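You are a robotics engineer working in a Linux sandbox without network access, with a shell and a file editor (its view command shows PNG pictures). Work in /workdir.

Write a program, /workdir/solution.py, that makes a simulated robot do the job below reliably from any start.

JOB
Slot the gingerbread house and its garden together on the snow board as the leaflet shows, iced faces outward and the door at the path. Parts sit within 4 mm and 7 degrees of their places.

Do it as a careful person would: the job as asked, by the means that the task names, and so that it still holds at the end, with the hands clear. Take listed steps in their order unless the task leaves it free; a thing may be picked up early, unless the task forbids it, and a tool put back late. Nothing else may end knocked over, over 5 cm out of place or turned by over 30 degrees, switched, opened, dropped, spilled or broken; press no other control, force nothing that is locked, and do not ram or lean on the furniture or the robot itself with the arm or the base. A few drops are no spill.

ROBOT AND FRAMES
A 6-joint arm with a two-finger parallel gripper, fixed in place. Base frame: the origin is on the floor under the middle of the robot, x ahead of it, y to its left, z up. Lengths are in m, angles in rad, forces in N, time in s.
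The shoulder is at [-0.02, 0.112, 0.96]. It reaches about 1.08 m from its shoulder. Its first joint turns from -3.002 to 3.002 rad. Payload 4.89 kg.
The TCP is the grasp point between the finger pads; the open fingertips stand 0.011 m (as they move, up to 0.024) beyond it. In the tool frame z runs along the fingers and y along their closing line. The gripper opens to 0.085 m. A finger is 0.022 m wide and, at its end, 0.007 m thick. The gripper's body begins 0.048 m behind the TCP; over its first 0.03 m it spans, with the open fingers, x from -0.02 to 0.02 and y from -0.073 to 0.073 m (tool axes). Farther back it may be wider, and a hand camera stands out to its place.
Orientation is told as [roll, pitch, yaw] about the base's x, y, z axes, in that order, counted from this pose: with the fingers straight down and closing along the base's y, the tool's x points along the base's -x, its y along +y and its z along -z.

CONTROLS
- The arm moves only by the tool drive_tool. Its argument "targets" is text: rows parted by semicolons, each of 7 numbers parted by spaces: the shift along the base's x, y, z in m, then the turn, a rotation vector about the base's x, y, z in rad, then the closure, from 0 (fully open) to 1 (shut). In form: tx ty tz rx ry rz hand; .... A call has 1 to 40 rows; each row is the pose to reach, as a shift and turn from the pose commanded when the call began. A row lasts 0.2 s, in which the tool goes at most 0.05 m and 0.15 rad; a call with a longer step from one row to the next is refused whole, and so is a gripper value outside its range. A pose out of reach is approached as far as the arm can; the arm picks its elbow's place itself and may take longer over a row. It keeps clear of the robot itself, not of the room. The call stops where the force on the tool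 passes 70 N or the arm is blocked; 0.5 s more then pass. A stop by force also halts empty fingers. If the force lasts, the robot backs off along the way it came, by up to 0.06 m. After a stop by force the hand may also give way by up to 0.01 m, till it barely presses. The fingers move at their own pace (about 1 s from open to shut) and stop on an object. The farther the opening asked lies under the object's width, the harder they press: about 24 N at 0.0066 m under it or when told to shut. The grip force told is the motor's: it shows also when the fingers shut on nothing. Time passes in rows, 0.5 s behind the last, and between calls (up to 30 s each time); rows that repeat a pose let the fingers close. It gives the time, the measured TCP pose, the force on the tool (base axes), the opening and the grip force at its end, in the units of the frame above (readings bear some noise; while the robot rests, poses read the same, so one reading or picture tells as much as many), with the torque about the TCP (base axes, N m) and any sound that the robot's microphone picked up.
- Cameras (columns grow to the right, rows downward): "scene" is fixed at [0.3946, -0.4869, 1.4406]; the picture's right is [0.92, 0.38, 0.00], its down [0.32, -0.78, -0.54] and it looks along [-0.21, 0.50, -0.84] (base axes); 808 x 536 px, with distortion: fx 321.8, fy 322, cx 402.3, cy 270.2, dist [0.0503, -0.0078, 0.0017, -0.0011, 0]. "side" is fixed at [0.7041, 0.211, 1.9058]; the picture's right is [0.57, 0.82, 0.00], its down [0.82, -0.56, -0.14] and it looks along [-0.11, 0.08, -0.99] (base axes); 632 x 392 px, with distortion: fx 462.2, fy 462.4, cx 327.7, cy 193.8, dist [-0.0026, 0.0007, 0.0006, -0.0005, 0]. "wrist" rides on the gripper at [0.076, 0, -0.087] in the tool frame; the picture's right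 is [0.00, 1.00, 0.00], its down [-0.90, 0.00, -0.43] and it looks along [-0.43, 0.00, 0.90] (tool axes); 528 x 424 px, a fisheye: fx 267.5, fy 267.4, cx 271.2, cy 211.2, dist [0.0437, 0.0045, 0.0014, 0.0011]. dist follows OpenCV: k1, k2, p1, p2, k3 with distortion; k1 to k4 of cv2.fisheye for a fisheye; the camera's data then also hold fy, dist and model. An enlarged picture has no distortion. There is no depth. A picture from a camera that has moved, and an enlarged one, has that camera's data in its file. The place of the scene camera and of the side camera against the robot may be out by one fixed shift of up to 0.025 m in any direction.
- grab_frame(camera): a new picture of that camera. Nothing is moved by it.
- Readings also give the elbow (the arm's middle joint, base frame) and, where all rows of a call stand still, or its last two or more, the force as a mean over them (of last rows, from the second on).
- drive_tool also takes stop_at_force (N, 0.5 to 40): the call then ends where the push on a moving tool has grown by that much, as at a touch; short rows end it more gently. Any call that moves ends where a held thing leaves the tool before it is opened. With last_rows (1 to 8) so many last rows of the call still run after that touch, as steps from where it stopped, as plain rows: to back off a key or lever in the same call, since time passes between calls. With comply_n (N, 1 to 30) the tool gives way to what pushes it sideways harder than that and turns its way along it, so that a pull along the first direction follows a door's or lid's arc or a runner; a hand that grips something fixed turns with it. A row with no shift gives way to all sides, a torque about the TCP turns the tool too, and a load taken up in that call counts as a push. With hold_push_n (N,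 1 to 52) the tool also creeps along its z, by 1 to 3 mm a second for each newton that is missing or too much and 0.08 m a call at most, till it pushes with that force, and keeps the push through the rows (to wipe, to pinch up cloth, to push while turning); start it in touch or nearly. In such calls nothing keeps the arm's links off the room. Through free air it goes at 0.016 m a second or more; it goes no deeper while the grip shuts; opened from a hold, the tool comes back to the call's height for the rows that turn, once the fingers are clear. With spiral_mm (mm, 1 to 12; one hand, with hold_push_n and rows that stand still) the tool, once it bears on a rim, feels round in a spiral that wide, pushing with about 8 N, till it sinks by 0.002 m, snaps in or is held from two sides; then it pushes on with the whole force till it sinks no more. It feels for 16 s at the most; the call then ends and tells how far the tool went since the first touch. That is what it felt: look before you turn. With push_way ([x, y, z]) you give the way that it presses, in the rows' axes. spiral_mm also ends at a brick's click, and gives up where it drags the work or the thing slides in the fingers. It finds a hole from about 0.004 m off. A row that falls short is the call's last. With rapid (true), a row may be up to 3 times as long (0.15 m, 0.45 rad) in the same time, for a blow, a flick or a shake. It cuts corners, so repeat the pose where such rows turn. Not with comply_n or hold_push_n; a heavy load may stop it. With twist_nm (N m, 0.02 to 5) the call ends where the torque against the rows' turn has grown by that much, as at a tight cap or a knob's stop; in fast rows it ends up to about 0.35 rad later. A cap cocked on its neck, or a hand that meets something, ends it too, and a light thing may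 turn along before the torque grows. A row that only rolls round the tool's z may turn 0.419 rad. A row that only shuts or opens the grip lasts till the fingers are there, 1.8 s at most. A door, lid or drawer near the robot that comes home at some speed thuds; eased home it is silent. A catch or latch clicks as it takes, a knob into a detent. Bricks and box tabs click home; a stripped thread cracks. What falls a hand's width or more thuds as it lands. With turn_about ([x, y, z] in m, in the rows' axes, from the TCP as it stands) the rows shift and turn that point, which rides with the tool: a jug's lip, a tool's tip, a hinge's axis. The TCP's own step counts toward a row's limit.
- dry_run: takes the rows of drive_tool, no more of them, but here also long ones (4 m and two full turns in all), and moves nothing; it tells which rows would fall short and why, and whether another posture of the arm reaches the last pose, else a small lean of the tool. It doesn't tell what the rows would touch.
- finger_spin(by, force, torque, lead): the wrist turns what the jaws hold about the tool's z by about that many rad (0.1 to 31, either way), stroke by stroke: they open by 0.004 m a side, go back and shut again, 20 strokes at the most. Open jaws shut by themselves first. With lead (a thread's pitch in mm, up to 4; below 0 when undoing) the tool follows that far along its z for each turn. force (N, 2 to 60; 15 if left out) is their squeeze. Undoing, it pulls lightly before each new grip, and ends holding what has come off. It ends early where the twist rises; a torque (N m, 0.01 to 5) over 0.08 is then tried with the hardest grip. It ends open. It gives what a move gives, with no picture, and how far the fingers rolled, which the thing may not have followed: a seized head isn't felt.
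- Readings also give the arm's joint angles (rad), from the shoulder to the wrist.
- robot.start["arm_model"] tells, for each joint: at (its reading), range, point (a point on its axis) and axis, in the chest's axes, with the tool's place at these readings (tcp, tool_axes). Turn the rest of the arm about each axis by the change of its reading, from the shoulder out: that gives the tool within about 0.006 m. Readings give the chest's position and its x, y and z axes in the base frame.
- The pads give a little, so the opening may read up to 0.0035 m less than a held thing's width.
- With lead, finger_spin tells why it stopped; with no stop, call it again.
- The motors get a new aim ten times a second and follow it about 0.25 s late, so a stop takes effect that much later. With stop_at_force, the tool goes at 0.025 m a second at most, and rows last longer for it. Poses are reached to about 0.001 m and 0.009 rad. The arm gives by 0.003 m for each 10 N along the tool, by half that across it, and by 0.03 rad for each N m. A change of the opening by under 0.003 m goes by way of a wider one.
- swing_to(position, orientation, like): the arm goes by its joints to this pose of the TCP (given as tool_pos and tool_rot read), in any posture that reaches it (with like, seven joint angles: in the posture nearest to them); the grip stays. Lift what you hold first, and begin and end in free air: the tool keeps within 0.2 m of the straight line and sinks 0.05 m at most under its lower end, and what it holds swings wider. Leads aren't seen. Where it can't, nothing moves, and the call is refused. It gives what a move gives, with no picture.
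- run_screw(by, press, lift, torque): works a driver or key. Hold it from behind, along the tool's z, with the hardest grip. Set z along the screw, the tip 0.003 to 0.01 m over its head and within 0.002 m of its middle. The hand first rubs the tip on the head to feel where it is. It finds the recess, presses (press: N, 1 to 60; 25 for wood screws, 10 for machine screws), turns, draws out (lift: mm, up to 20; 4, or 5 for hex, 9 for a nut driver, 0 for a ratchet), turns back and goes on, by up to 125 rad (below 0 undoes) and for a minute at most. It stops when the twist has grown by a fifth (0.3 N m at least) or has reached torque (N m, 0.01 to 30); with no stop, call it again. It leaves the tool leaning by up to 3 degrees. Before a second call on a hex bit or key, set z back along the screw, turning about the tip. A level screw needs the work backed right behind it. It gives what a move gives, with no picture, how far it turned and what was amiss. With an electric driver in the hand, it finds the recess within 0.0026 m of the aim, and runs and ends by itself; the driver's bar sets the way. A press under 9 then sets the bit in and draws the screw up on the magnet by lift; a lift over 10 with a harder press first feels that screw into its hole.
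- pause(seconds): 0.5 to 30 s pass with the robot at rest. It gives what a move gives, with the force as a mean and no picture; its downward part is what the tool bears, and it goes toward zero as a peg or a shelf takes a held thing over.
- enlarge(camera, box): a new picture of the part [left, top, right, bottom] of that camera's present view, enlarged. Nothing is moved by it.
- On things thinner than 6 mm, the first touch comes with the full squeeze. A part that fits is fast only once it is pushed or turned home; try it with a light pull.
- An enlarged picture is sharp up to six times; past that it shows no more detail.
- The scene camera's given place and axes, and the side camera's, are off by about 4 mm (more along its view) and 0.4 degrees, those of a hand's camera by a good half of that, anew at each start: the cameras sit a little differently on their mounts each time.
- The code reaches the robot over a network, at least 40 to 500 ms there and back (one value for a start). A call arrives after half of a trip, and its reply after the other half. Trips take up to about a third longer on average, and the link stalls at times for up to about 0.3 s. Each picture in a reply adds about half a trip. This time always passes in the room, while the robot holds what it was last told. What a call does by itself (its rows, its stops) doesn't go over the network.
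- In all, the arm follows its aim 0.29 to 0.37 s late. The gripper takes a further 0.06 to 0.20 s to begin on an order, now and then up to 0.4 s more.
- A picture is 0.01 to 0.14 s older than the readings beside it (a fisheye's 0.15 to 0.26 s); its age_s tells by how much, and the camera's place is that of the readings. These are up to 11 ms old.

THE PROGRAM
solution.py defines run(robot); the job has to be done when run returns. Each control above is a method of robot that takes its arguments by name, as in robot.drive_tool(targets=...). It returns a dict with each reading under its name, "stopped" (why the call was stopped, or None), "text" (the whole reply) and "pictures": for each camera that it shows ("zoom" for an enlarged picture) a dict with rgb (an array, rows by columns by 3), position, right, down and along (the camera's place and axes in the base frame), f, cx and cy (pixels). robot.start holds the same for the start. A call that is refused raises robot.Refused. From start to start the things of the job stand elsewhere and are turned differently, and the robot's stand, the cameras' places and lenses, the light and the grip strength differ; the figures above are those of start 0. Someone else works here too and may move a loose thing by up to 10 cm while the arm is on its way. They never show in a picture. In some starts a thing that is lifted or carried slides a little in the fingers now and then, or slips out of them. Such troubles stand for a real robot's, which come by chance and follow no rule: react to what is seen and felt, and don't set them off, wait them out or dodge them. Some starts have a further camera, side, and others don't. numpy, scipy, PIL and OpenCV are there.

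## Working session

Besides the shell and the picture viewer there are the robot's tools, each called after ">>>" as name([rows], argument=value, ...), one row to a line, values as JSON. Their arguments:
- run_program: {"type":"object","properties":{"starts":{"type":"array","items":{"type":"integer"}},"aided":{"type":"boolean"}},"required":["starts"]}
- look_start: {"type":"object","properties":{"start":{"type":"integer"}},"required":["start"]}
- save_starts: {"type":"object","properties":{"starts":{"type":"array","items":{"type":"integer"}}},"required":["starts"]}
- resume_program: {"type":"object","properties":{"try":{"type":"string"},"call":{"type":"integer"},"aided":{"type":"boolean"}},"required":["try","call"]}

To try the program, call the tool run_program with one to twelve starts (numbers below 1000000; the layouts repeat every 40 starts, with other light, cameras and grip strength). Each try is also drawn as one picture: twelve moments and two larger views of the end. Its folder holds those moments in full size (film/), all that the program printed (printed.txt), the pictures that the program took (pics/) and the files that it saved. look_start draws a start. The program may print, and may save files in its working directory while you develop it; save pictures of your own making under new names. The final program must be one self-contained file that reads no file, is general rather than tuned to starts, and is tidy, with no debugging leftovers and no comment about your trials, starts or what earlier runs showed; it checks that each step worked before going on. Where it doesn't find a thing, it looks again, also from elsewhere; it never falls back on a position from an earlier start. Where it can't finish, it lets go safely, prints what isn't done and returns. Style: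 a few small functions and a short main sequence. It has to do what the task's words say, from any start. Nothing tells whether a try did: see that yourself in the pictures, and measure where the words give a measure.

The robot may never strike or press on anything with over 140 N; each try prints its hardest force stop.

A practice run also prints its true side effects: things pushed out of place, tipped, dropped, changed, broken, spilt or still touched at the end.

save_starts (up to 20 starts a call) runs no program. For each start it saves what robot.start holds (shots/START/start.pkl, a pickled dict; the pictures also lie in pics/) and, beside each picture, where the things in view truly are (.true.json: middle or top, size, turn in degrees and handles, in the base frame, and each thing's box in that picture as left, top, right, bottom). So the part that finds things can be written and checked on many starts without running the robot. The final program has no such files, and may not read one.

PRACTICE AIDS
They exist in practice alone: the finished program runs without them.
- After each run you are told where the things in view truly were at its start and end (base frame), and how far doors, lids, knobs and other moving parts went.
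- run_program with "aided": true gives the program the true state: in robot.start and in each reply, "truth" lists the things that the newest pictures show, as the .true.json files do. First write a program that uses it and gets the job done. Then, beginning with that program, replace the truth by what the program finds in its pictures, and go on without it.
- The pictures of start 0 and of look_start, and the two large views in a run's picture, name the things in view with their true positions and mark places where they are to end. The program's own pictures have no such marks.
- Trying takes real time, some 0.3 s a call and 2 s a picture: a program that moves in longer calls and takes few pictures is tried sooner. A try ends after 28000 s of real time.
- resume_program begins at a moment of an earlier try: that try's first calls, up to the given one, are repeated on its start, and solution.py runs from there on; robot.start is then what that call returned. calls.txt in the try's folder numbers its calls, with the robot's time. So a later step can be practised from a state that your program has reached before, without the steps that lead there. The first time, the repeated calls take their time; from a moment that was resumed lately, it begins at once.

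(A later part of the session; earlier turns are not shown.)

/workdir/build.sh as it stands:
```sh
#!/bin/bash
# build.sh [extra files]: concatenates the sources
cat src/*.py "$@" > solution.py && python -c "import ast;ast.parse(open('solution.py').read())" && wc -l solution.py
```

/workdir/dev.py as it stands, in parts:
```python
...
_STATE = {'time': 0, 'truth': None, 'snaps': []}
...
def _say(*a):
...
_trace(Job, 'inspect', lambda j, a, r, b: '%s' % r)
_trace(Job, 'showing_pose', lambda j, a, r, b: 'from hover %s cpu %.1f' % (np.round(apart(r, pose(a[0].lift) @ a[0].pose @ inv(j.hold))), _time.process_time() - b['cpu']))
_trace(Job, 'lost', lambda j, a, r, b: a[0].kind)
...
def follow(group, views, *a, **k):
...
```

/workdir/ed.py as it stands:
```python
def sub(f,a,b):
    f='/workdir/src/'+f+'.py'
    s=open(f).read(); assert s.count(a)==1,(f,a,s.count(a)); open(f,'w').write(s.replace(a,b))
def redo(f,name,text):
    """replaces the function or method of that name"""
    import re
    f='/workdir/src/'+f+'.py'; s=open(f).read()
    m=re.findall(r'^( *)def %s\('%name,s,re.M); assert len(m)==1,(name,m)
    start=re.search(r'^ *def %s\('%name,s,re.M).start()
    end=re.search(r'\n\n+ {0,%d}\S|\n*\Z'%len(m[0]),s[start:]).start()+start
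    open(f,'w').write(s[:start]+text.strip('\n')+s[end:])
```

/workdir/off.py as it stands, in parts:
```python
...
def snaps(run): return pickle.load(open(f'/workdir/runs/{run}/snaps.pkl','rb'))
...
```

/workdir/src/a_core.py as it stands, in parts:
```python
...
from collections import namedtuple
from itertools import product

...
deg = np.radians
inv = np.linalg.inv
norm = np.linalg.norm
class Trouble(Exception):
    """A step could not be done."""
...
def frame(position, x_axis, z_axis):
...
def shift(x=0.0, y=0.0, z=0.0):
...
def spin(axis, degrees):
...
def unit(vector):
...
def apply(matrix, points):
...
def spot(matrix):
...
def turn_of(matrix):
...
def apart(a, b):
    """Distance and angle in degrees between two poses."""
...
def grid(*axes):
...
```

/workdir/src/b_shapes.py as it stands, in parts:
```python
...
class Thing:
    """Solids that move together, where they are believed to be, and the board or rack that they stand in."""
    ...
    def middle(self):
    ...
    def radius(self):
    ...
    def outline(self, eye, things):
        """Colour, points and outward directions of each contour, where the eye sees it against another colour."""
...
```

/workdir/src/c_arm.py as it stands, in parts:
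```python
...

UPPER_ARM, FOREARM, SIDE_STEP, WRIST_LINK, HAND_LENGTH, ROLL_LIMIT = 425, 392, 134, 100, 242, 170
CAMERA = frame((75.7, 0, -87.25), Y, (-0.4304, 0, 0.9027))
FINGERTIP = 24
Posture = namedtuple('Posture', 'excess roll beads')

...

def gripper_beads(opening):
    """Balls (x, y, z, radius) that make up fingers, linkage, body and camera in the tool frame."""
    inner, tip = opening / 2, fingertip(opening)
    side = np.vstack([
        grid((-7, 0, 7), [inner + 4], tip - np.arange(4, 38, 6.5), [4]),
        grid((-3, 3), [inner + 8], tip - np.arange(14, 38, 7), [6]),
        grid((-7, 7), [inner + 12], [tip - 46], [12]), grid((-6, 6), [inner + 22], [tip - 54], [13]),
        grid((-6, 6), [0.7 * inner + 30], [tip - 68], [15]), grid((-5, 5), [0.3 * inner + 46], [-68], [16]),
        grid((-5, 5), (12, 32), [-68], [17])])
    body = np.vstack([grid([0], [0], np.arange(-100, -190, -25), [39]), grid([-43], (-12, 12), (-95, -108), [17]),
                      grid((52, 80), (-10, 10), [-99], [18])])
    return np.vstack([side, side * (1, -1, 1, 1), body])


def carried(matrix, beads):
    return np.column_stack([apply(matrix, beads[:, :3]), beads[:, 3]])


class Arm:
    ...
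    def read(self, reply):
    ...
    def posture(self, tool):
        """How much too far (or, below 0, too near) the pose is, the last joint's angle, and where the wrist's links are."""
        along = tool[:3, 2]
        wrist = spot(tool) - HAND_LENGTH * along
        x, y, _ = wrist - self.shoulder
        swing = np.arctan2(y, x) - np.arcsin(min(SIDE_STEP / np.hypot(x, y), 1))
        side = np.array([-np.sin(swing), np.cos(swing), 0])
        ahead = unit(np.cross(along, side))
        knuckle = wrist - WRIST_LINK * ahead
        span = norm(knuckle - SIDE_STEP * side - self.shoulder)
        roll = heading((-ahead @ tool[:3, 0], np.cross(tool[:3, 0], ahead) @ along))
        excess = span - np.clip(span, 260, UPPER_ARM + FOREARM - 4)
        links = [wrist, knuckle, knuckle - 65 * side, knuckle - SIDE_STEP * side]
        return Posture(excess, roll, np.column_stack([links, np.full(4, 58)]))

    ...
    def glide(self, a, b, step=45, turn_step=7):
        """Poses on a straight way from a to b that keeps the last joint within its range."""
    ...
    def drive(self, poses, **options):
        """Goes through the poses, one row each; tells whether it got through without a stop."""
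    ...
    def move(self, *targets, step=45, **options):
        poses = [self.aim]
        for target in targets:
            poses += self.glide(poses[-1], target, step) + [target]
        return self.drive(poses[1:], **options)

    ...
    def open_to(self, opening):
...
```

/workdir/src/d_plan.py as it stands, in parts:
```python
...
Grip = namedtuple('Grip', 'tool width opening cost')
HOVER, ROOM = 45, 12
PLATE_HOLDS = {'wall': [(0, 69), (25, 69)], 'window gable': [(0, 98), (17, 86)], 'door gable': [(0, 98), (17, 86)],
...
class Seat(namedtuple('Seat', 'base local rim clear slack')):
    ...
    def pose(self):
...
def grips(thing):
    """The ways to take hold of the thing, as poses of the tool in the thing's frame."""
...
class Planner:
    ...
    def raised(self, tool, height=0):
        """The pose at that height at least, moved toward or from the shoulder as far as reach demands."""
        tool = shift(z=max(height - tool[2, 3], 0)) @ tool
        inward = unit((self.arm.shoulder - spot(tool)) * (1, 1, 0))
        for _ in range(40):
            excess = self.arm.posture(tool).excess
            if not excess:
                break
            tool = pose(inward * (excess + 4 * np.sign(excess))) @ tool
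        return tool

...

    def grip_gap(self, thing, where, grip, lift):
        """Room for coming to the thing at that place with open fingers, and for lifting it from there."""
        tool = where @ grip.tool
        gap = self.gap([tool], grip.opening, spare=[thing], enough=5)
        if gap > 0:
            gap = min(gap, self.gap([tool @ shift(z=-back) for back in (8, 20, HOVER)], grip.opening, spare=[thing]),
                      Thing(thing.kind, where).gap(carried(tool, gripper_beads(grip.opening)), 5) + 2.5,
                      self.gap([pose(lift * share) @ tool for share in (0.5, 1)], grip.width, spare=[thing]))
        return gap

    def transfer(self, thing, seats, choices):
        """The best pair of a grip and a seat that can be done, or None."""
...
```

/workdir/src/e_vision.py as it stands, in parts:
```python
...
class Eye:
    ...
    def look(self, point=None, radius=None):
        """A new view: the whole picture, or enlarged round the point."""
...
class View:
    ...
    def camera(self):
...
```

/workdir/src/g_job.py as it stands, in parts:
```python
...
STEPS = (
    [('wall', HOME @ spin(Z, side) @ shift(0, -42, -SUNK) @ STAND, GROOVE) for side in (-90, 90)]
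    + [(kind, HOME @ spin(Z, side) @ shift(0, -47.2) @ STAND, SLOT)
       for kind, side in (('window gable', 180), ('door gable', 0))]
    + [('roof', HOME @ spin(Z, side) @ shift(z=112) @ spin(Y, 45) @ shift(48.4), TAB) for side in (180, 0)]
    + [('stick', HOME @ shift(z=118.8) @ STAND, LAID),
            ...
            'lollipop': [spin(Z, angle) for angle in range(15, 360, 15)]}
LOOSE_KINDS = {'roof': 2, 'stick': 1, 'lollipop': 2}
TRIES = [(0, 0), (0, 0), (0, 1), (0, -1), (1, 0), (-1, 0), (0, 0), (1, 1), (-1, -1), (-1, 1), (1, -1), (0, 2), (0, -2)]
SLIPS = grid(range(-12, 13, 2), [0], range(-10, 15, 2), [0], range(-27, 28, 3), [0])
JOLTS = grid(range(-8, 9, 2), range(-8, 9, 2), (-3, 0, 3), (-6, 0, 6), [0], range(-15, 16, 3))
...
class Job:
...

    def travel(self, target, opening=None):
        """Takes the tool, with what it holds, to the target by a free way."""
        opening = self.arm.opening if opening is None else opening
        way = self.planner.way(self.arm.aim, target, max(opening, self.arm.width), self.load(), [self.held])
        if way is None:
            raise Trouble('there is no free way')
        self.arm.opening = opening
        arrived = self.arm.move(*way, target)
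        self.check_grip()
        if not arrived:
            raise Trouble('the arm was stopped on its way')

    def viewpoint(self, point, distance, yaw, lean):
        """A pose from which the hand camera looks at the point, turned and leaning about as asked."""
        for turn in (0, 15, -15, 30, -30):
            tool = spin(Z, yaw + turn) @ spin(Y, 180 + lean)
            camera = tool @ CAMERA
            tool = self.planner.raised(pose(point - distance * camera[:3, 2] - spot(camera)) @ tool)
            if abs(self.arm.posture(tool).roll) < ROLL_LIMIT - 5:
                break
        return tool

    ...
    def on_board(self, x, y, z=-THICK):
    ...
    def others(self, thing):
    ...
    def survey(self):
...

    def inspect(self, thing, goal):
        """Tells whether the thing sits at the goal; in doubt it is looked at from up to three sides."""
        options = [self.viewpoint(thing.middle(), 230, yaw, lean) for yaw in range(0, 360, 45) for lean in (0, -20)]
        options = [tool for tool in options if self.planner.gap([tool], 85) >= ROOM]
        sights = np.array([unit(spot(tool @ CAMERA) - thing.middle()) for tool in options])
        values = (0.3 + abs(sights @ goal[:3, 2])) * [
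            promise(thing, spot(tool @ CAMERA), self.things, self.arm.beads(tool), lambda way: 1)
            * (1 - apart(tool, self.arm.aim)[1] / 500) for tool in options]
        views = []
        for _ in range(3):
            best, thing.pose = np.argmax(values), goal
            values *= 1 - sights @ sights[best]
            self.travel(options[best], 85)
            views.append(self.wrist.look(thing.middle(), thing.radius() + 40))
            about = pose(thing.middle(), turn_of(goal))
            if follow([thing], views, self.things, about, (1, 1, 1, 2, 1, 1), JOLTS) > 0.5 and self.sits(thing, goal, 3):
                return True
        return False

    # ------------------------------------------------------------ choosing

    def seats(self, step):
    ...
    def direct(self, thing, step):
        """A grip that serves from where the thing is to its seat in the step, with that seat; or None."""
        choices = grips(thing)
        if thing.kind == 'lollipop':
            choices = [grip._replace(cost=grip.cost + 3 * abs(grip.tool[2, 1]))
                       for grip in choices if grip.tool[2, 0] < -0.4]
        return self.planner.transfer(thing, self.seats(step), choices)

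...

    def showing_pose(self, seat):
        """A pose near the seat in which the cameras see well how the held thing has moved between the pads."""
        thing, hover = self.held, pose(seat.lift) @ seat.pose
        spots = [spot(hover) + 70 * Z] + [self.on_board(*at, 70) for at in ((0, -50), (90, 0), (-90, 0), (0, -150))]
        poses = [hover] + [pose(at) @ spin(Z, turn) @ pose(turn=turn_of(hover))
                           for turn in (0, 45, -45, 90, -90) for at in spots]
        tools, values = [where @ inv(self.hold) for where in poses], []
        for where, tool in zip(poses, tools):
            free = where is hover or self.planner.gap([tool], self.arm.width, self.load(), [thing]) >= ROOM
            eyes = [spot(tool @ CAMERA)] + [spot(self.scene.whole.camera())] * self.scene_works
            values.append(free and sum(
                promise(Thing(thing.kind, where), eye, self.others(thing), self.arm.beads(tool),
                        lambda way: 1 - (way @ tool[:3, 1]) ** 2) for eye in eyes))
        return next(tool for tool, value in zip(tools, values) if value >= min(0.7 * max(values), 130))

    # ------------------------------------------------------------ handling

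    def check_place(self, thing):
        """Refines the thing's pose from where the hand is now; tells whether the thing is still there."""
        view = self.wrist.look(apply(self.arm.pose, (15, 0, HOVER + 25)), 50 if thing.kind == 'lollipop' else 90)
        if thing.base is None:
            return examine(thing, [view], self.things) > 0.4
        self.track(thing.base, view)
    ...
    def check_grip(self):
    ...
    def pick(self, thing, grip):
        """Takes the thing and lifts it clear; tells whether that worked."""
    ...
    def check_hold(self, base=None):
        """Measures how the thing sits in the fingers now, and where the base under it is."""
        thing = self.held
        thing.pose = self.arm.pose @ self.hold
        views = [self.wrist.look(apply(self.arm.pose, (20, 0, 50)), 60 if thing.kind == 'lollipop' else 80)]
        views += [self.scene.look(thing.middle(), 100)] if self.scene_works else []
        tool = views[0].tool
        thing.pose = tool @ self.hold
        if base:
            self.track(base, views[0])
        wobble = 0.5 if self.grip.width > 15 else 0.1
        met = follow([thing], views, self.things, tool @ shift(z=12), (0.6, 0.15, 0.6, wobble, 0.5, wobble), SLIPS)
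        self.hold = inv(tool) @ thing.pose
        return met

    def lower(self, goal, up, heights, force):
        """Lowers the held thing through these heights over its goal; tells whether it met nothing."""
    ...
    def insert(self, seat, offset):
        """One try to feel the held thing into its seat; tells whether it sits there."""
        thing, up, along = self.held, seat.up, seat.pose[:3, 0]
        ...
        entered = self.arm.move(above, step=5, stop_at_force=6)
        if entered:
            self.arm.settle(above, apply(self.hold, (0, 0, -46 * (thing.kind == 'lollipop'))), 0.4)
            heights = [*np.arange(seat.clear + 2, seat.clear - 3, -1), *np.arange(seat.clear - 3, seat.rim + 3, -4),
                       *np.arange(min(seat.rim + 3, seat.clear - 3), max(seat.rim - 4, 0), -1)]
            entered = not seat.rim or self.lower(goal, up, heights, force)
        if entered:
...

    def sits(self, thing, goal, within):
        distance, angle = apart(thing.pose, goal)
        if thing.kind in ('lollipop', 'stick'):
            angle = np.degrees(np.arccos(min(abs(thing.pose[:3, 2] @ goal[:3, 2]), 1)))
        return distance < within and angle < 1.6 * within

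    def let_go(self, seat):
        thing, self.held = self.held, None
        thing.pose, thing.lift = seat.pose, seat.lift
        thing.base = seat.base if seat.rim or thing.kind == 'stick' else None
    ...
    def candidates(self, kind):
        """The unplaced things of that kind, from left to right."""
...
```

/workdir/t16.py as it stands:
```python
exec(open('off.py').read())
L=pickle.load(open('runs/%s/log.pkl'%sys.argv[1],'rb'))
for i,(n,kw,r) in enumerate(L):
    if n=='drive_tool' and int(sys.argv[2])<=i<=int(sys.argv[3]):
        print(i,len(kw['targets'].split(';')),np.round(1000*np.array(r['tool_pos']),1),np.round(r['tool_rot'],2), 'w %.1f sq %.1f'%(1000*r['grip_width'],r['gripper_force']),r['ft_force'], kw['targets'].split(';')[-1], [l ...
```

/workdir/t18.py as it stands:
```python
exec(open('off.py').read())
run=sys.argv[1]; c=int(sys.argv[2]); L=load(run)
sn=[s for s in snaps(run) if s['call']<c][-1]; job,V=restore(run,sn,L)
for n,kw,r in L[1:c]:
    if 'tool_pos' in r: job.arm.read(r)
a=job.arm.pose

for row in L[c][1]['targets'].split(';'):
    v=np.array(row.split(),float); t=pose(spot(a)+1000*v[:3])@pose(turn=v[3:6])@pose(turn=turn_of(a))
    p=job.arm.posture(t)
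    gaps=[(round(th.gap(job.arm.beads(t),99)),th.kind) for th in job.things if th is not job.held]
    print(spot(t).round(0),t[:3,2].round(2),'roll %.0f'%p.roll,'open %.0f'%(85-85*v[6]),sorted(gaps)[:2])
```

```bash
cd /workdir && python - <<'E'
from ed import *
sub('d_plan',"HOVER, ROOM = 45, 12","HOVER, ROOM = 45, 18")
redo('d_plan','gap','''
    def gap(self, tools, hand, spare=None, enough=ROOM):
        """The smallest gap that the wrist and the hand (balls in the tool frame) keep over these poses."""
        postures = [self.arm.posture(tool) for tool in tools]
        beads = np.vstack([carried(tool, hand) for tool in tools] + [posture.beads for posture in postures])
        headroom = np.min(beads[:, 2] - beads[:, 3]) - self.table
        if any(posture.excess or abs(posture.roll) > ROLL_LIMIT for posture in postures) or headroom < 0:
            return -np.inf
        enough = min(enough, headroom + 3)
        for thing in self.things:
            if thing is not spare and enough > -5:
                enough = thing.gap(beads, enough)
        return enough
''')
redo('d_plan','way','''
    def way(self, a, b, hand, spare):
        """Waypoints from a to b, no higher than needed, or None."""
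        ends = [self.gap([end], hand, spare) - 1.5 for end in (a, b)]
        for height in np.arange(min(a[2, 3], b[2, 3]), max(a[2, 3], b[2, 3], self.table + 330) + 31, 30):
            stops = [a, self.raised(a, height), self.raised(b, height), b]
            legs = [self.arm.glide(p, q, 12) for p, q in zip(stops, stops[1:])]
            if all(self.gap(leg, hand, spare) >= gap for leg, gap in zip(legs, (ends[0], ROOM, ends[1]))):
                return [q for p, q in zip(stops, stops[1:-1]) if max(apart(p, q)) > 0.01 < max(apart(q, b))] + [b]
        return None
''')
redo('d_plan','grip_gap','''
    def grip_gap(self, thing, where, grip, lift):
        """Room for coming to the thing at that place with open fingers, and for lifting it from there."""
        tool, hand = where @ grip.tool, gripper_beads(grip.opening)
        gap = self.gap([tool], hand, thing, 5)
        if gap > 0:
            gap = min(self.gap([tool @ shift(z=-back) for back in (8, 20, HOVER)], hand, thing, gap),
                      self.gap([pose(lift * share) @ tool for share in (0.5, 1)], gripper_beads(grip.width), thing, gap),
                      Thing(thing.kind, where).gap(carried(tool, hand), 5) + 2.5)
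        return gap
''')
sub('c_arm',"def gripper_beads(opening):","@cache\ndef gripper_beads(opening):")
sub('a_core',"from itertools","from functools import cache\nfrom itertools")
sub('c_arm',"poses += self.glide(poses[-1], target, step) + [target]\n        return self.drive(poses[1:], **options)","poses += self.glide(poses[-1], target, step) + [target] * 2\n        return self.drive(poses[1:-1], **options)")
redo('e_vision','promise','''
def in_sight(thing, eye, things, beads):
    """Points and outward directions of the thing's contour that the eye would see past the balls."""
    _, points, outward = zip(*thing.outline(eye, things))
    points, outward = np.vstack(points), np.vstack(outward)
    centres, radii = beads[:, :3] - eye, beads[:, 3]
    depth = unit(points - eye) @ centres.T
    hidden = ((norm(centres, axis=1) ** 2 - depth ** 2 < radii ** 2) & (depth > 2.2 * radii)
              & (depth < norm(points - eye, axis=1)[:, None])).any(1)
    return points[~hidden], outward[~hidden]


def doubt(thing, contours, about, loose):
    """The largest error to expect of a point of the thing, once it is fitted to these contours."""
    def levers(points, ways):
        return np.hstack([ways, deg(np.cross(points, ways))])

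    seen = np.vstack([levers(apply(inv(about), points), outward @ about[:3, :3]) for points, outward in contours])
    covariance = inv(np.diag(1 / np.square(loose)) + 0.5 * seen.T @ seen)
    body = apply(inv(about) @ thing.pose, thing.beads()[:, :3])
    moved = np.vstack([levers(body, np.tile(axis, (len(body), 1))) for axis in (X, Y, Z)])
    return np.sqrt(np.max(np.sum(moved @ covariance * moved, 1)))
''')
redo('g_job','load','''
    def hand(self):
        """Balls that make up the hand and what it holds, in the tool frame."""
        load = [carried(self.hold, self.held.beads())] if self.held else []
        return np.vstack([gripper_beads(self.arm.width), *load])
''')
redo('g_job','travel','''
    def travel(self, target, opening=None):
        """Takes the tool, with what it holds, to the target by a free way; the fingers go in the narrower opening."""
        if opening and opening < self.arm.opening:
            self.arm.open_to(opening)
        way = self.planner.way(self.arm.aim, target, self.hand(), self.held)
        if way is None:
            raise Trouble('there is no free way')
        arrived = self.arm.move(*way)
        self.check_grip()
        if not arrived:
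            raise Trouble('the arm was stopped on its way')
        if opening and opening > self.arm.opening:
            self.arm.open_to(opening)
''')
redo('g_job','inspect','''
    def inspect(self, thing, goal):
        """Tells whether the thing sits at the goal; in doubt it is looked at from up to three sides."""
        options = [self.viewpoint(thing.middle(), 230, yaw, lean) for yaw in range(0, 360, 45) for lean in (0, -20)]
        options = [tool for tool in options if self.planner.gap([tool], FINGER_SWEEP) >= ROOM]
        sights = np.array([unit(spot(tool @ CAMERA) - thing.middle()) for tool in options])
        values = (0.3 + abs(sights @ goal[:3, 2])) * [
            len(in_sight(thing, spot(tool @ CAMERA), self.things, carried(tool, gripper_beads(85)))[0])
            * (1 - apart(tool, self.arm.aim)[1] / 500) for tool in options]
        foot, loose = (goal @ shift(z=-40), (0.3, 0.3, 0.3, 4, 4, 0.01)) if thing.kind == 'lollipop' else \\
            (goal, (1, 1, 1, 2, 1, 1))
        views = []
        for _ in range(3):
            best, thing.pose = np.argmax(values), goal
            values *= 1 - sights @ sights[best]
            self.travel(options[best], 85)
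            views.append(self.wrist.look(thing.middle(), thing.radius() + 40))
            if follow([thing], views, self.things, foot, loose, JOLTS) > 0.5 and self.sits(thing, goal, 3.3):
                return True
        return False
''')
sub('c_arm','''def carried(matrix''','''FINGER_SWEEP = np.vstack([gripper_beads(opening) for opening in (19, 52, 85)])


def carried(matrix''')
redo('g_job','showing_pose','''
    def showing_pose(self, seat):
        """A pose near the seat in which the cameras see well how the held thing has moved between the pads."""
        hover, loose = pose(seat.lift) @ seat.pose, 5 * self.play()
        spots = [spot(hover) + 70 * Z] + [self.on_board(*at, 60) for at in ((0, -50), (90, 0), (-90, 0), (0, -170))]
        poses = [hover] + [pose(at) @ spin(Z, turn) @ pose(turn=turn_of(hover))
                           for turn in (0, 45, -45, 90, -90) for at in spots]
        options = []
        for where in poses:
            tool, thing = where @ inv(self.hold), Thing(self.held.kind, where)
            if where is hover or self.planner.gap([tool], self.hand(), self.held) >= ROOM:
                eyes = [spot(tool @ CAMERA)] + [spot(self.scene.whole.camera())] * self.scene_works
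                contours = [in_sight(thing, eye, self.others(self.held), self.arm.beads(tool)) for eye in eyes]
                options.append((doubt(thing, contours, tool @ PADS, loose), tool))
        enough = max(1.3 * min(error for error, _ in options), 0.5)
        return next(tool for error, tool in options if error <= enough)

    def play(self):
        """How far the held thing is likely to be off in the fingers, along and about the tool's axes."""
        wobble = {'lollipop': 1.5, 'roof': 0.5, 'forked fir': 0.5, 'pointed fir': 0.5}.get(self.held.kind, 0.1)
        return np.array([0.6, 0.15, 0.6, wobble, max(wobble, 0.5), wobble])
''')
sub('g_job','''        wobble = 0.5 if self.grip.width > 15 else 0.1
        met = follow([thing], views, self.things, tool @ shift(z=12), (0.6, 0.15, 0.6, wobble, 0.5, wobble), SLIPS)
''','''        met = follow([thing], views, self.things, tool @ PADS, self.play(), ROLLS if thing.kind == 'lollipop' else SLIPS)
''')
sub('g_job',"JOLTS = ","ROLLS = grid(range(-6, 7, 2), [0], range(-6, 9, 2), range(-15, 16, 5), range(-45, 46, 3), [0])\nJOLTS = ")
sub('c_arm',"FINGERTIP = 24\n","FINGERTIP, PADS = 24, shift(z=13)\n")
redo('g_job','sits','''
    def sits(self, thing, goal, within):
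        """Whether the thing is that near the goal, and that many degrees and a half more."""
        angle = apart(thing.pose, goal)[1]
        if thing.kind in ('lollipop', 'stick'):
            angle = np.degrees(np.arccos(min(abs(thing.pose[:3, 2] @ goal[:3, 2]), 1)))
        centre = (0, 0, -18.5) if thing.kind == 'lollipop' else apply(inv(thing.pose), thing.middle())
        return norm(apply(thing.pose, centre) - apply(goal, centre)) < within and angle < 1.6 * within
''')
E
grep -n "planner.gap\|self.gap(\|promise\|\.load()" src/*.py dev.py
cat > probe3.py <<'E'

def _run(robot):
    job = Job(robot); job.survey(); arm = job.arm
    step = STEPS[9]; thing = job.candidates('lollipop')[0]
    B = job.board.pose[:3, :3]
    out = {}
    for k in range(25):
        mode = k % 5
        choices = [g for g in grips(thing) if g.tool[2, 0] < -0.4] if k == 0 else [g for g in grips(thing) if 0.6 < -(thing.pose @ g.tool)[2, 2] < 0.8][k::7]
        grip, seat = job.planner.transfer(thing, job.seats(step), choices) if k == 0 else job.planner.transfer(thing, [s for s in job.seats(step) if apart(s.pose, thing.pose)[1] < 20], choices)
        assert job.pick(thing, grip)
        for offset in TRIES:
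            job.travel(job.showing_pose(seat)); job.check_hold(seat.base)
            job.travel(pose(seat.lift) @ seat.pose @ inv(job.hold)); job.check_hold(seat.base)
            if job.insert(seat, offset): break
        tip = apply(seat.pose, (0, 0, -46))
        def go(side, tilt, down):
            goal = pose(tip + side * B[:, 0] - down * Z) @ spin(B[:, 1], tilt) @ pose(-tip) @ seat.pose
            arm.move(goal @ inv(job.hold), step=1)
        if mode == 1: go(0, 3, 0)
        if mode == 2: go(0, 0, -2); go(0.8, 0, -2); go(0.8, 0, 0.5); go(0.8, 1.5, 0.5)
        if mode == 3: go(0, 0, 1.2)
        if mode == 4: go(0, 0, -2); go(1.5, 0, -2); go(1.5, 0, 0.5)
        f = arm.force
        job.let_go(seat)
        job.inspect(thing, seat.pose)
        T = _STATE['truth']; T = T['things'] if isinstance(T, dict) else T
        x = min(T, key=lambda x: norm(1000 * np.array(x['centre']) - spot(seat.pose) + 18 * Z))
        d = (thing.pose[:3, 2] @ B)[:2] * 57.3
        out.setdefault(mode, []).append('%d(%.0f,%.0f)' % (x['tilt'], *d))
        _say('mode', mode, out[mode][-1], f)
    for m in out: print(m, *out[m])
E
./build.sh dev.py probe3.py
```

```text
src/d_plan.py:94:        ends = [self.gap([end], hand, spare) - 1.5 for end in (a, b)]
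src/d_plan.py:98:            if all(self.gap(leg, hand, spare) >= gap for leg, gap in zip(legs, (ends[0], ROOM, ends[1]))):
src/d_plan.py:105:        gap = self.gap([tool], hand, thing, 5)
src/d_plan.py:107:            gap = min(self.gap([tool @ shift(z=-back) for back in (8, 20, HOVER)], hand, thing, gap),
src/d_plan.py:108:                      self.gap([pose(lift * share) @ tool for share in (0.5, 1)], gripper_beads(grip.width), thing, gap),
src/g_job.py:190:        options = [tool for tool in options if self.planner.gap([tool], FINGER_SWEEP) >= ROOM]
src/g_job.py:250:            if where is hover or self.planner.gap([tool], self.hand(), self.held) >= ROOM:
1495 solution.py
```

>>> run_program(starts=[1,7], aided=true)

```text
start 1: the program ran to its end; ended at 391 s after 231 calls; force stops 0; side effects: cottage lolly0 is still touched; picture: runs/017_start1/film.png
truly, at the start (base frame, m): gingerbread side wall middle [0.763, 0.533, 0.782], turned -94.0 degrees; gingerbread door gable middle [0.813, 0.53, 0.801], turned -94.0 degrees; gingerbread roof panel middle [0.706, 0.734, 0.752], turned -20.0 degrees; gingerbread fence middle [0.664, 0.54, 0.767], turned -94.0 degrees; forked fir half middle [0.714, 0.537, 0.783], turned -94.0 degrees; red lollipop middle [0.626, 0.578, 0.746], turned 33.0 degrees; gingerbread side wall middle [0.655, 0.063, 0.782], turned -86.0 degrees; gingerbread window gable middle [0.705, 0.067, 0.801], turned -86.0 degrees; gingerbread roof panel middle [0.788, -0.132, 0.752], turned -77.0 degrees; gingerbread fence middle [0.555, 0.056, 0.767], turned -86.0 degrees; pointed fir half middle [0.605, 0.06, 0.785], turned -86.0 degrees; red lollipop middle [0.672, -0.079, 0.746], turned -156.0 degrees; peppermint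 stick middle [0.531, -0.099, 0.754], turned -12.0 degrees
truly, at the end (base frame, m): gingerbread side wall middle [0.763, 0.533, 0.782], turned -94.0 degrees; gingerbread door gable middle [0.813, 0.53, 0.801], turned -94.0 degrees; gingerbread roof panel middle [0.706, 0.734, 0.752], turned -20.0 degrees; gingerbread fence middle [0.664, 0.54, 0.767], turned -94.0 degrees; forked fir half middle [0.714, 0.537, 0.783], turned -94.0 degrees; red lollipop middle [0.608, 0.348, 0.868], turned 31.0 degrees; gingerbread side wall middle [0.655, 0.063, 0.782], turned -86.0 degrees; gingerbread window gable middle [0.705, 0.067, 0.801], turned -86.0 degrees; gingerbread roof panel middle [0.788, -0.132, 0.752], turned -77.0 degrees; gingerbread fence middle [0.555, 0.056, 0.767], turned -86.0 degrees; pointed fir half middle [0.605, 0.06, 0.785], turned -86.0 degrees; red lollipop middle [0.672, -0.079, 0.746], turned -156.0 degrees; peppermint stick middle [0.531, -0.099, 0.754], turned -12.0 degrees; grooved snow board middle [0.69, 0.3, 0.748], turned -90.0 degrees; biscuit rack middle [0.739, 0.535, 0.748], turned -94.0 degrees; biscuit rack middle [0.63, 0.062, 0.748], turned -86.0 degrees
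Traceback (most recent call last):
  File "solution.py", line 1459, in run
    _run(_Logged(robot))
    ~~~~^^^^^^^^^^^^^^^^
  File "solution.py", line 1477, in _run
    job.travel(pose(seat.lift) @ seat.pose @ inv(job.hold)); job.check_hold(seat.base)
    ~~~~~~~~~~^^^^^^^^^^^^^^^^^^^^^^^^^^^^^^^^^^^^^^^^^^^^^
  File "solution.py", line 987, in travel
    raise Trouble('there is no free way')
<run_path>.Trouble: there is no free way

start 7: the program ran to its end; ended at 307 s after 173 calls; force stops 0; side effects: none; picture: runs/017_start7/film.png
truly, at the start (base frame, m): gingerbread side wall middle [0.667, 0.434, 0.782], turned -91.0 degrees; gingerbread door gable middle [0.717, 0.433, 0.801], turned -91.0 degrees; gingerbread roof panel middle [0.508, 0.634, 0.752], turned -135.0 degrees; gingerbread fence middle [0.567, 0.435, 0.767], turned -91.0 degrees; forked fir half middle [0.617, 0.434, 0.783], turned -91.0 degrees; red lollipop middle [0.432, 0.319, 0.746], turned 55.0 degrees; gingerbread side wall middle [0.62, -0.09, 0.782], turned -93.0 degrees; gingerbread window gable middle [0.67, -0.092, 0.801], turned -93.0 degrees; gingerbread roof panel middle [0.738, -0.316, 0.752], turned -51.0 degrees; gingerbread fence middle [0.52, -0.086, 0.767], turned -93.0 degrees; pointed fir half middle [0.57, -0.088, 0.785], turned -93.0 degrees; red lollipop middle [0.453, -0.121, 0.746], turned -34.0 degrees; peppermint stick middle [0.503, -0.271, 0.754], turned -16.0 degrees; biscuit rack middle [0.595, -0.089, 0.748], turned -93.0 degrees; wooden rest middle [0.503, -0.271, 0.747], turned -17.0 degrees; grooved snow board middle [0.59, 0.15, 0.748], turned -90.0 degrees
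truly, at the end (base frame, m): gingerbread side wall middle [0.667, 0.434, 0.782], turned -91.0 degrees; gingerbread door gable middle [0.717, 0.433, 0.801], turned -91.0 degrees; gingerbread roof panel middle [0.508, 0.634, 0.752], turned -135.0 degrees; gingerbread fence middle [0.567, 0.435, 0.767], turned -91.0 degrees; forked fir half middle [0.617, 0.434, 0.783], turned -91.0 degrees; red lollipop middle [0.523, 0.447, 0.746], turned -60.0 degrees; gingerbread side wall middle [0.62, -0.09, 0.782], turned -93.0 degrees; gingerbread window gable middle [0.67, -0.092, 0.801], turned -93.0 degrees; gingerbread roof panel middle [0.738, -0.316, 0.752], turned -51.0 degrees; gingerbread fence middle [0.52, -0.086, 0.767], turned -93.0 degrees; pointed fir half middle [0.57, -0.088, 0.785], turned -93.0 degrees; red lollipop middle [0.453, -0.121, 0.746], turned -34.0 degrees; peppermint stick middle [0.503, -0.271, 0.754], turned -16.0 degrees; grooved snow board middle [0.59, 0.15, 0.748], turned -90.0 degrees; biscuit rack middle [0.642, 0.434, 0.748], turned -91.0 degrees; biscuit rack middle [0.595, -0.089, 0.748], turned -93.0 degrees
[173] drive_tool STOPPED row 3: the held thing left the tool; the commande [] [0.7, 0.0, 0.9]
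Traceback (most recent call last):
  File "solution.py", line 1459, in run
    _run(_Logged(robot))
    ~~~~^^^^^^^^^^^^^^^^
  File "solution.py", line 1476, in _run
    job.travel(job.showing_pose(seat)); job.check_hold(seat.base)
    ~~~~~~~~~~^^^^^^^^^^^^^^^^^^^^^^^^
  File "solution.py", line 989, in travel
    self.check_grip()
    ~~~~~~~~~~~~~~~^^
  File "solution.py", line 1216, in check_grip
    raise Dropped
<run_path>.Dropped
```

```bash
cd /workdir && grep -h "mode" runs/017_start*/trace.txt; tail -12 runs/017_start1/trace.txt | cut -c1-170; tail -6 runs/017_start7/trace.txt | cut -c1-170; python t16.py 017_start7 168 173; python t18.py 017_start7 173
```

```text
[58 t112] mode 0 0(1,0) [-0.6  0.1  2.5]
[93 t174] mode 1 6(-4,5) [-3.   0.  -0.3]
[128 t230] mode 2 2(2,-0) [0.2 0.7 2.8]
[163 t290] mode 3 7(-4,4) [0.8 1.1 4.4]
[193 t335] mode 4 1(1,0) [ 2.2 -0.5  3.4]
[220 t375] mode 0 5(5,0) [ 0.5 -0.1  2. ]
[57 t114] mode 0 2(1,1) [ 0.5 -0.2  0.4]
[85 t161] mode 1 3(3,-0) [1.4 0.4 1.8]
[114 t207] mode 2 4(3,1) [0.9 0.8 3. ]
[149 t268] mode 3 6(-4,4) [-0.4  0.   2.7]
[206 t353] check_hold met 0.80 moved [-0.17 -0.05  0.18] [-0.03  0.86  0.16] w 18.1 sq 15.8 belief-true [ 0.2 -0.2 -0.4] tilt 1
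[212 t363] lower True at [ 0.04 -0.27  8.14] [-0.23  0.28  0.25] dF [ 0.3  0.7 -0.3]
[213 t366] lower True at [-0.2   0.19  0.63] [-0.11  0.1   0.16] dF [-0.5 -0.6  2.2]
[215 t366] check_hold met 0.81 moved [-0.14 -0.04  0.19] [-0.02  0.71  0.14] w 18.1 sq 15.6 belief-true [-0.  -0.6  0.3] tilt 1
[215 t366] sits True [-0.03  0.19  0.7 ] [-0.07  0.71  0.21] belief-true [-0.  -0.6  0.3] tilt 1
[220 t375] sits True [-2.35  2.2  -0.12] [-3.12 -3.34 -0.  ] belief-true [-0.  -0.  -0.4] tilt 5
[220 t375] inspect True
[220 t375] mode 0 5(5,0) [ 0.5 -0.1  2. ]
[223 t380] check_place True moved [-0.4  -0.05  0.24] [-0.  0. -0.] belief-true [ 0.3 -0.3 -0.2] tilt 5
[227 t386] close_on True width 17.3 squeeze 15.8 force [-0.1  0.6  0.4]
[228 t388] showing_pose from hover [70.  0.] cpu 0.5
[231 t390] check_hold met 0.81 moved [-0.44 -0.37  1.15] [-1.47 -1.88  4.94] w 17.3 sq 15.8 belief-true [0.2 0.1 0.7] tilt 2
[163 t290] check_hold met 0.87 moved [-0.55 -0.03 -0.2 ] [3.66 0.56 2.46] w 17.5 sq 12.9 belief-true [-0.2  1.2 -0.3] tilt 1
[166 t293] check_hold met 0.81 moved [-0.02  0.   -0.11] [0.17 0.19 0.01] w 17.5 sq 13.0 belief-true [-0.2  1.2 -0.2] tilt 4
[171 t302] drive_tool STOPPED row 8: the force on the tool changed by as much a [] [-0.4, -0.7, 1.0]
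[171 t302] lower False at [ 0.89  0.73 11.43] [-0.05  0.07 -0.11] dF [-0.5 -0.7  0.5]
[172 t304] showing_pose from hover [70.  0.] cpu 0.3
[173 t306] drive_tool STOPPED row 3: the held thing left the tool; the commande [] [0.7, 0.0, 0.9]
168 2 [505.6 203.1 820.5] [-0.06  0.66  1.83] w 17.5 sq 12.9 [-0.3, -0.5, -0.3]  0.00027 0.00007 0.00032 -0.00000 0.00000 0.00000 0.84706 [] 
169 2 [505.9 203.6 821. ] [-0.06  0.66  1.83] w 17.5 sq 12.8 [-0.5, 0.4, -0.4]  0.00027 0.00007 0.00032 -0.00000 0.00000 0.00000 0.84706 [] 
170 2 [505.9 203.5 820.9] [-0.06  0.66  1.83] w 17.5 sq 12.3 [0.1, 0.0, 0.5]  0.00003 -0.00033 -0.00008 -0.00000 0.00000 0.00000 0.84706 [] 
171 8 [506.9 203.6 818.3] [-0.06  0.66  1.82] w 17.5 sq 12.5 [-0.4, -0.7, 1.0]  0.00000 0.00000 -0.00600 -0.00000 0.00000 0.00000 0.84706 [] stopped in row 8: the force on the tool changed by as much as was asked; the com
172 3 [505.8 202.8 831.6] [-0.06  0.66  1.83] w 17.5 sq 12.3 [-0.2, 0.3, -0.1]  -0.00118 -0.00019 0.01357 0.00011 -0.00156 0.00188 0.84706 [] 
173 3 [505.3 202.5 900.5] [-0.06  0.66  1.83] w 13.0 sq 0.0 [0.7, 0.0, 0.9]  0.00000 0.00000 0.07000 -0.00000 0.00000 0.00000 0.84706 [] stopped in row 3: the held thing left the tool; the commanded pose is now the me
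[506. 203. 867.] [ 0.21 -0.58 -0.79] roll -78 open 13 [(87, 'board'), (99, 'door gable')]
[506. 203. 902.] [ 0.21 -0.58 -0.79] roll -78 open 13 [(99, 'board'), (99, 'door gable')]
[506. 203. 902.] [ 0.21 -0.58 -0.79] roll -78 open 13 [(99, 'board'), (99, 'door gable')]
```

```bash
cd /workdir && cat > t19.py <<'E'
exec(open('off.py').read())
for run in sys.argv[2:]:
    L=pickle.load(open(f'runs/{run}/log.pkl','rb')); out=[]
    for s in snaps(run):
        if s['label']=='check_hold' and s['things'][s['held']][0]==sys.argv[1]:
            r=[r for n,k,r in L[:s['call']] if 'grip_width' in r][-1]
            c=apply(s['hold'],(0,0,15.5) if sys.argv[1]=='roof' else (0,0,0))
            out.append('%d:(%.1f %.1f %.1f)w%.1f'%(s['call'],*c,1000*r['grip_width']))
    print(run,' '.join(out))
E
python t19.py lollipop 017_start1 017_start7 016_start0 016_start4; python t19.py roof 016_start0 016_start1 016_start4 016_start7
```

```text
017_start1 41:(-5.0 0.3 17.6)w17.7 44:(-5.1 0.5 17.7)w17.7 53:(-5.1 0.5 17.7)w17.7 68:(5.0 0.1 17.0)w17.7 71:(5.0 0.3 17.1)w17.7 80:(5.0 0.4 17.1)w17.7 107:(5.0 0.5 16.8)w17.4 110:(5.2 0.5 16.9)w17.4 119:(5.2 0.5 16.9)w17.4 138:(-4.9 0.1 17.2)w17.4 141:(-4.8 0.3 17.0)w17.4 150:(-4.7 0.4 16.9)w17.4 173:(5.4 0.2 16.1)w17.6 176:(5.5 0.3 16.1)w17.6 185:(5.4 0.4 16.0)w17.6 203:(-4.9 0.1 17.2)w18.1 206:(-4.8 0.3 17.0)w18.1 215:(-4.7 0.4 16.9)w18.1 231:(-4.9 0.4 16.4)w17.3
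017_start7 40:(-5.1 0.3 17.4)w18.0 43:(-5.1 0.4 17.3)w18.0 52:(-5.1 0.4 17.2)w18.0 67:(-5.4 0.2 17.2)w17.5 70:(-5.4 0.3 17.1)w17.5 79:(-5.4 0.4 17.1)w17.5 96:(-5.2 0.2 16.3)w17.4 99:(-5.1 0.3 16.2)w17.4 105:(-5.0 0.3 16.1)w17.4 126:(-4.8 0.1 17.6)w17.9 129:(-4.9 0.3 17.5)w17.9 138:(-4.9 0.4 17.5)w17.9 163:(-5.3 0.4 16.8)w17.5 166:(-5.4 0.4 16.9)w17.5
016_start0 279:(-5.2 0.1 16.9)w18.0 282:(-5.4 0.1 16.9)w18.0 291:(-5.3 0.1 16.9)w18.0 306:(-0.1 0.1 19.4)w18.3 309:(-0.0 0.2 19.4)w18.3 318:(-0.2 0.2 19.3)w18.3
016_start4 309:(-5.6 0.1 17.1)w18.1 312:(-5.6 0.2 17.1)w18.1 321:(-5.6 0.3 17.1)w18.1 335:(-5.1 0.4 17.5)w18.0 338:(-5.0 0.4 17.5)w18.0 347:(-5.0 0.4 17.5)w18.0
016_start0 157:(-0.3 0.0 18.6)w18.4 166:(-0.4 0.0 18.7)w18.4 183:(0.2 0.8 17.0)w18.4 192:(0.2 0.8 17.1)w18.4
016_start1 135:(-4.7 0.4 17.8)w18.6 144:(-4.7 0.6 17.8)w18.6 158:(-0.1 0.3 16.6)w18.9 164:(-0.1 0.4 16.7)w18.9
016_start4 165:(-6.2 -0.1 18.0)w18.3 175:(-6.3 -0.1 18.0)w18.3 184:(-6.3 -0.1 18.0)w18.3 199:(-0.9 -0.0 17.1)w18.6 208:(-1.0 -0.0 17.1)w18.6
016_start7 135:(0.3 0.1 16.6)w18.3 144:(0.3 0.2 16.6)w18.3 158:(-0.8 1.1 16.9)w18.6 167:(-0.8 1.2 16.9)w18.6
```

```bash
cd /workdir && python - <<'E'
from ed import *
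sub('c_arm',"'excess roll beads')","'span roll slack beads')")
sub('c_arm',"        excess = span - np.clip(span, 260, UPPER_ARM + FOREARM - 4)\n","        slack = min(UPPER_ARM + FOREARM - span, span - NEAREST, 2 * (ROLL_LIMIT - abs(roll)))\n")
sub('c_arm',"Posture(excess, roll, np","Posture(span, roll, slack, np")
sub('c_arm',"How much too far (or, below 0, too near) the pose is, the last joint's angle, and where the wrist's links are.","How far the arm is stretched, the last joint's angle, the room to their limits, and the wrist's links.")
sub('c_arm',"UPPER_ARM, FOREARM, SIDE_STEP, WRIST_LINK, HAND_LENGTH, ROLL_LIMIT = 425, 392, 134, 100, 242, 170","UPPER_ARM, FOREARM, SIDE_STEP, WRIST_LINK, HAND_LENGTH = 425, 392, 134, 100, 242\nNEAREST, ROLL_LIMIT = 250, 171")
sub('d_plan',"any(posture.excess or abs(posture.roll) > ROLL_LIMIT for posture in postures) or headroom < 0","min(posture.slack for posture in postures) < 1 or headroom < 0")
sub('d_plan','''            excess = self.arm.posture(tool).excess
            if not excess:
''','''            span = self.arm.posture(tool).span
            excess = span - np.clip(span, NEAREST + 8, UPPER_ARM + FOREARM - 4)
            if not excess:
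''')
sub('d_plan','''                      Thing(thing.kind, where).gap(carried(tool, hand), 5) + 2.5)''','''                      Thing(thing.kind, where).gap(carried(tool, hand), 5) + 2.5,
                      self.arm.posture(pose(lift) @ tool).slack / 7, self.arm.posture(tool).slack / 7)''')
sub('g_job',"if abs(self.arm.posture(tool).roll) < ROLL_LIMIT - 5:","if abs(self.arm.posture(tool).roll) < ROLL_LIMIT - 8:")
sub('g_job','''        if entered:
            self.lower(goal, up, [*np''','''        if entered:
            if thing.kind == 'lollipop' and seat.rim:
                tip = seat.base.pose @ pose(apply(seat.local, (0, 0, -46)))
                goal = tip @ INTO_CORNER @ inv(tip) @ goal
            self.lower(goal, up, [*np''')
sub('g_job',"LOOSE_KINDS =","INTO_CORNER = shift(0.7, 0.7) @ spin(unit((-1, 1, 0)), 2)  # resting there, a lollipop stays nearly upright\nLOOSE_KINDS =")
sub('g_job',"for grip in choices if grip.tool[2, 0] < -0.4]","for grip in choices if grip.tool[2, 0] < 0.1 - 0.5 * (thing.pose[2, 2] < 0.9)]")
E
./build.sh dev.py
```

```text
1470 solution.py
```

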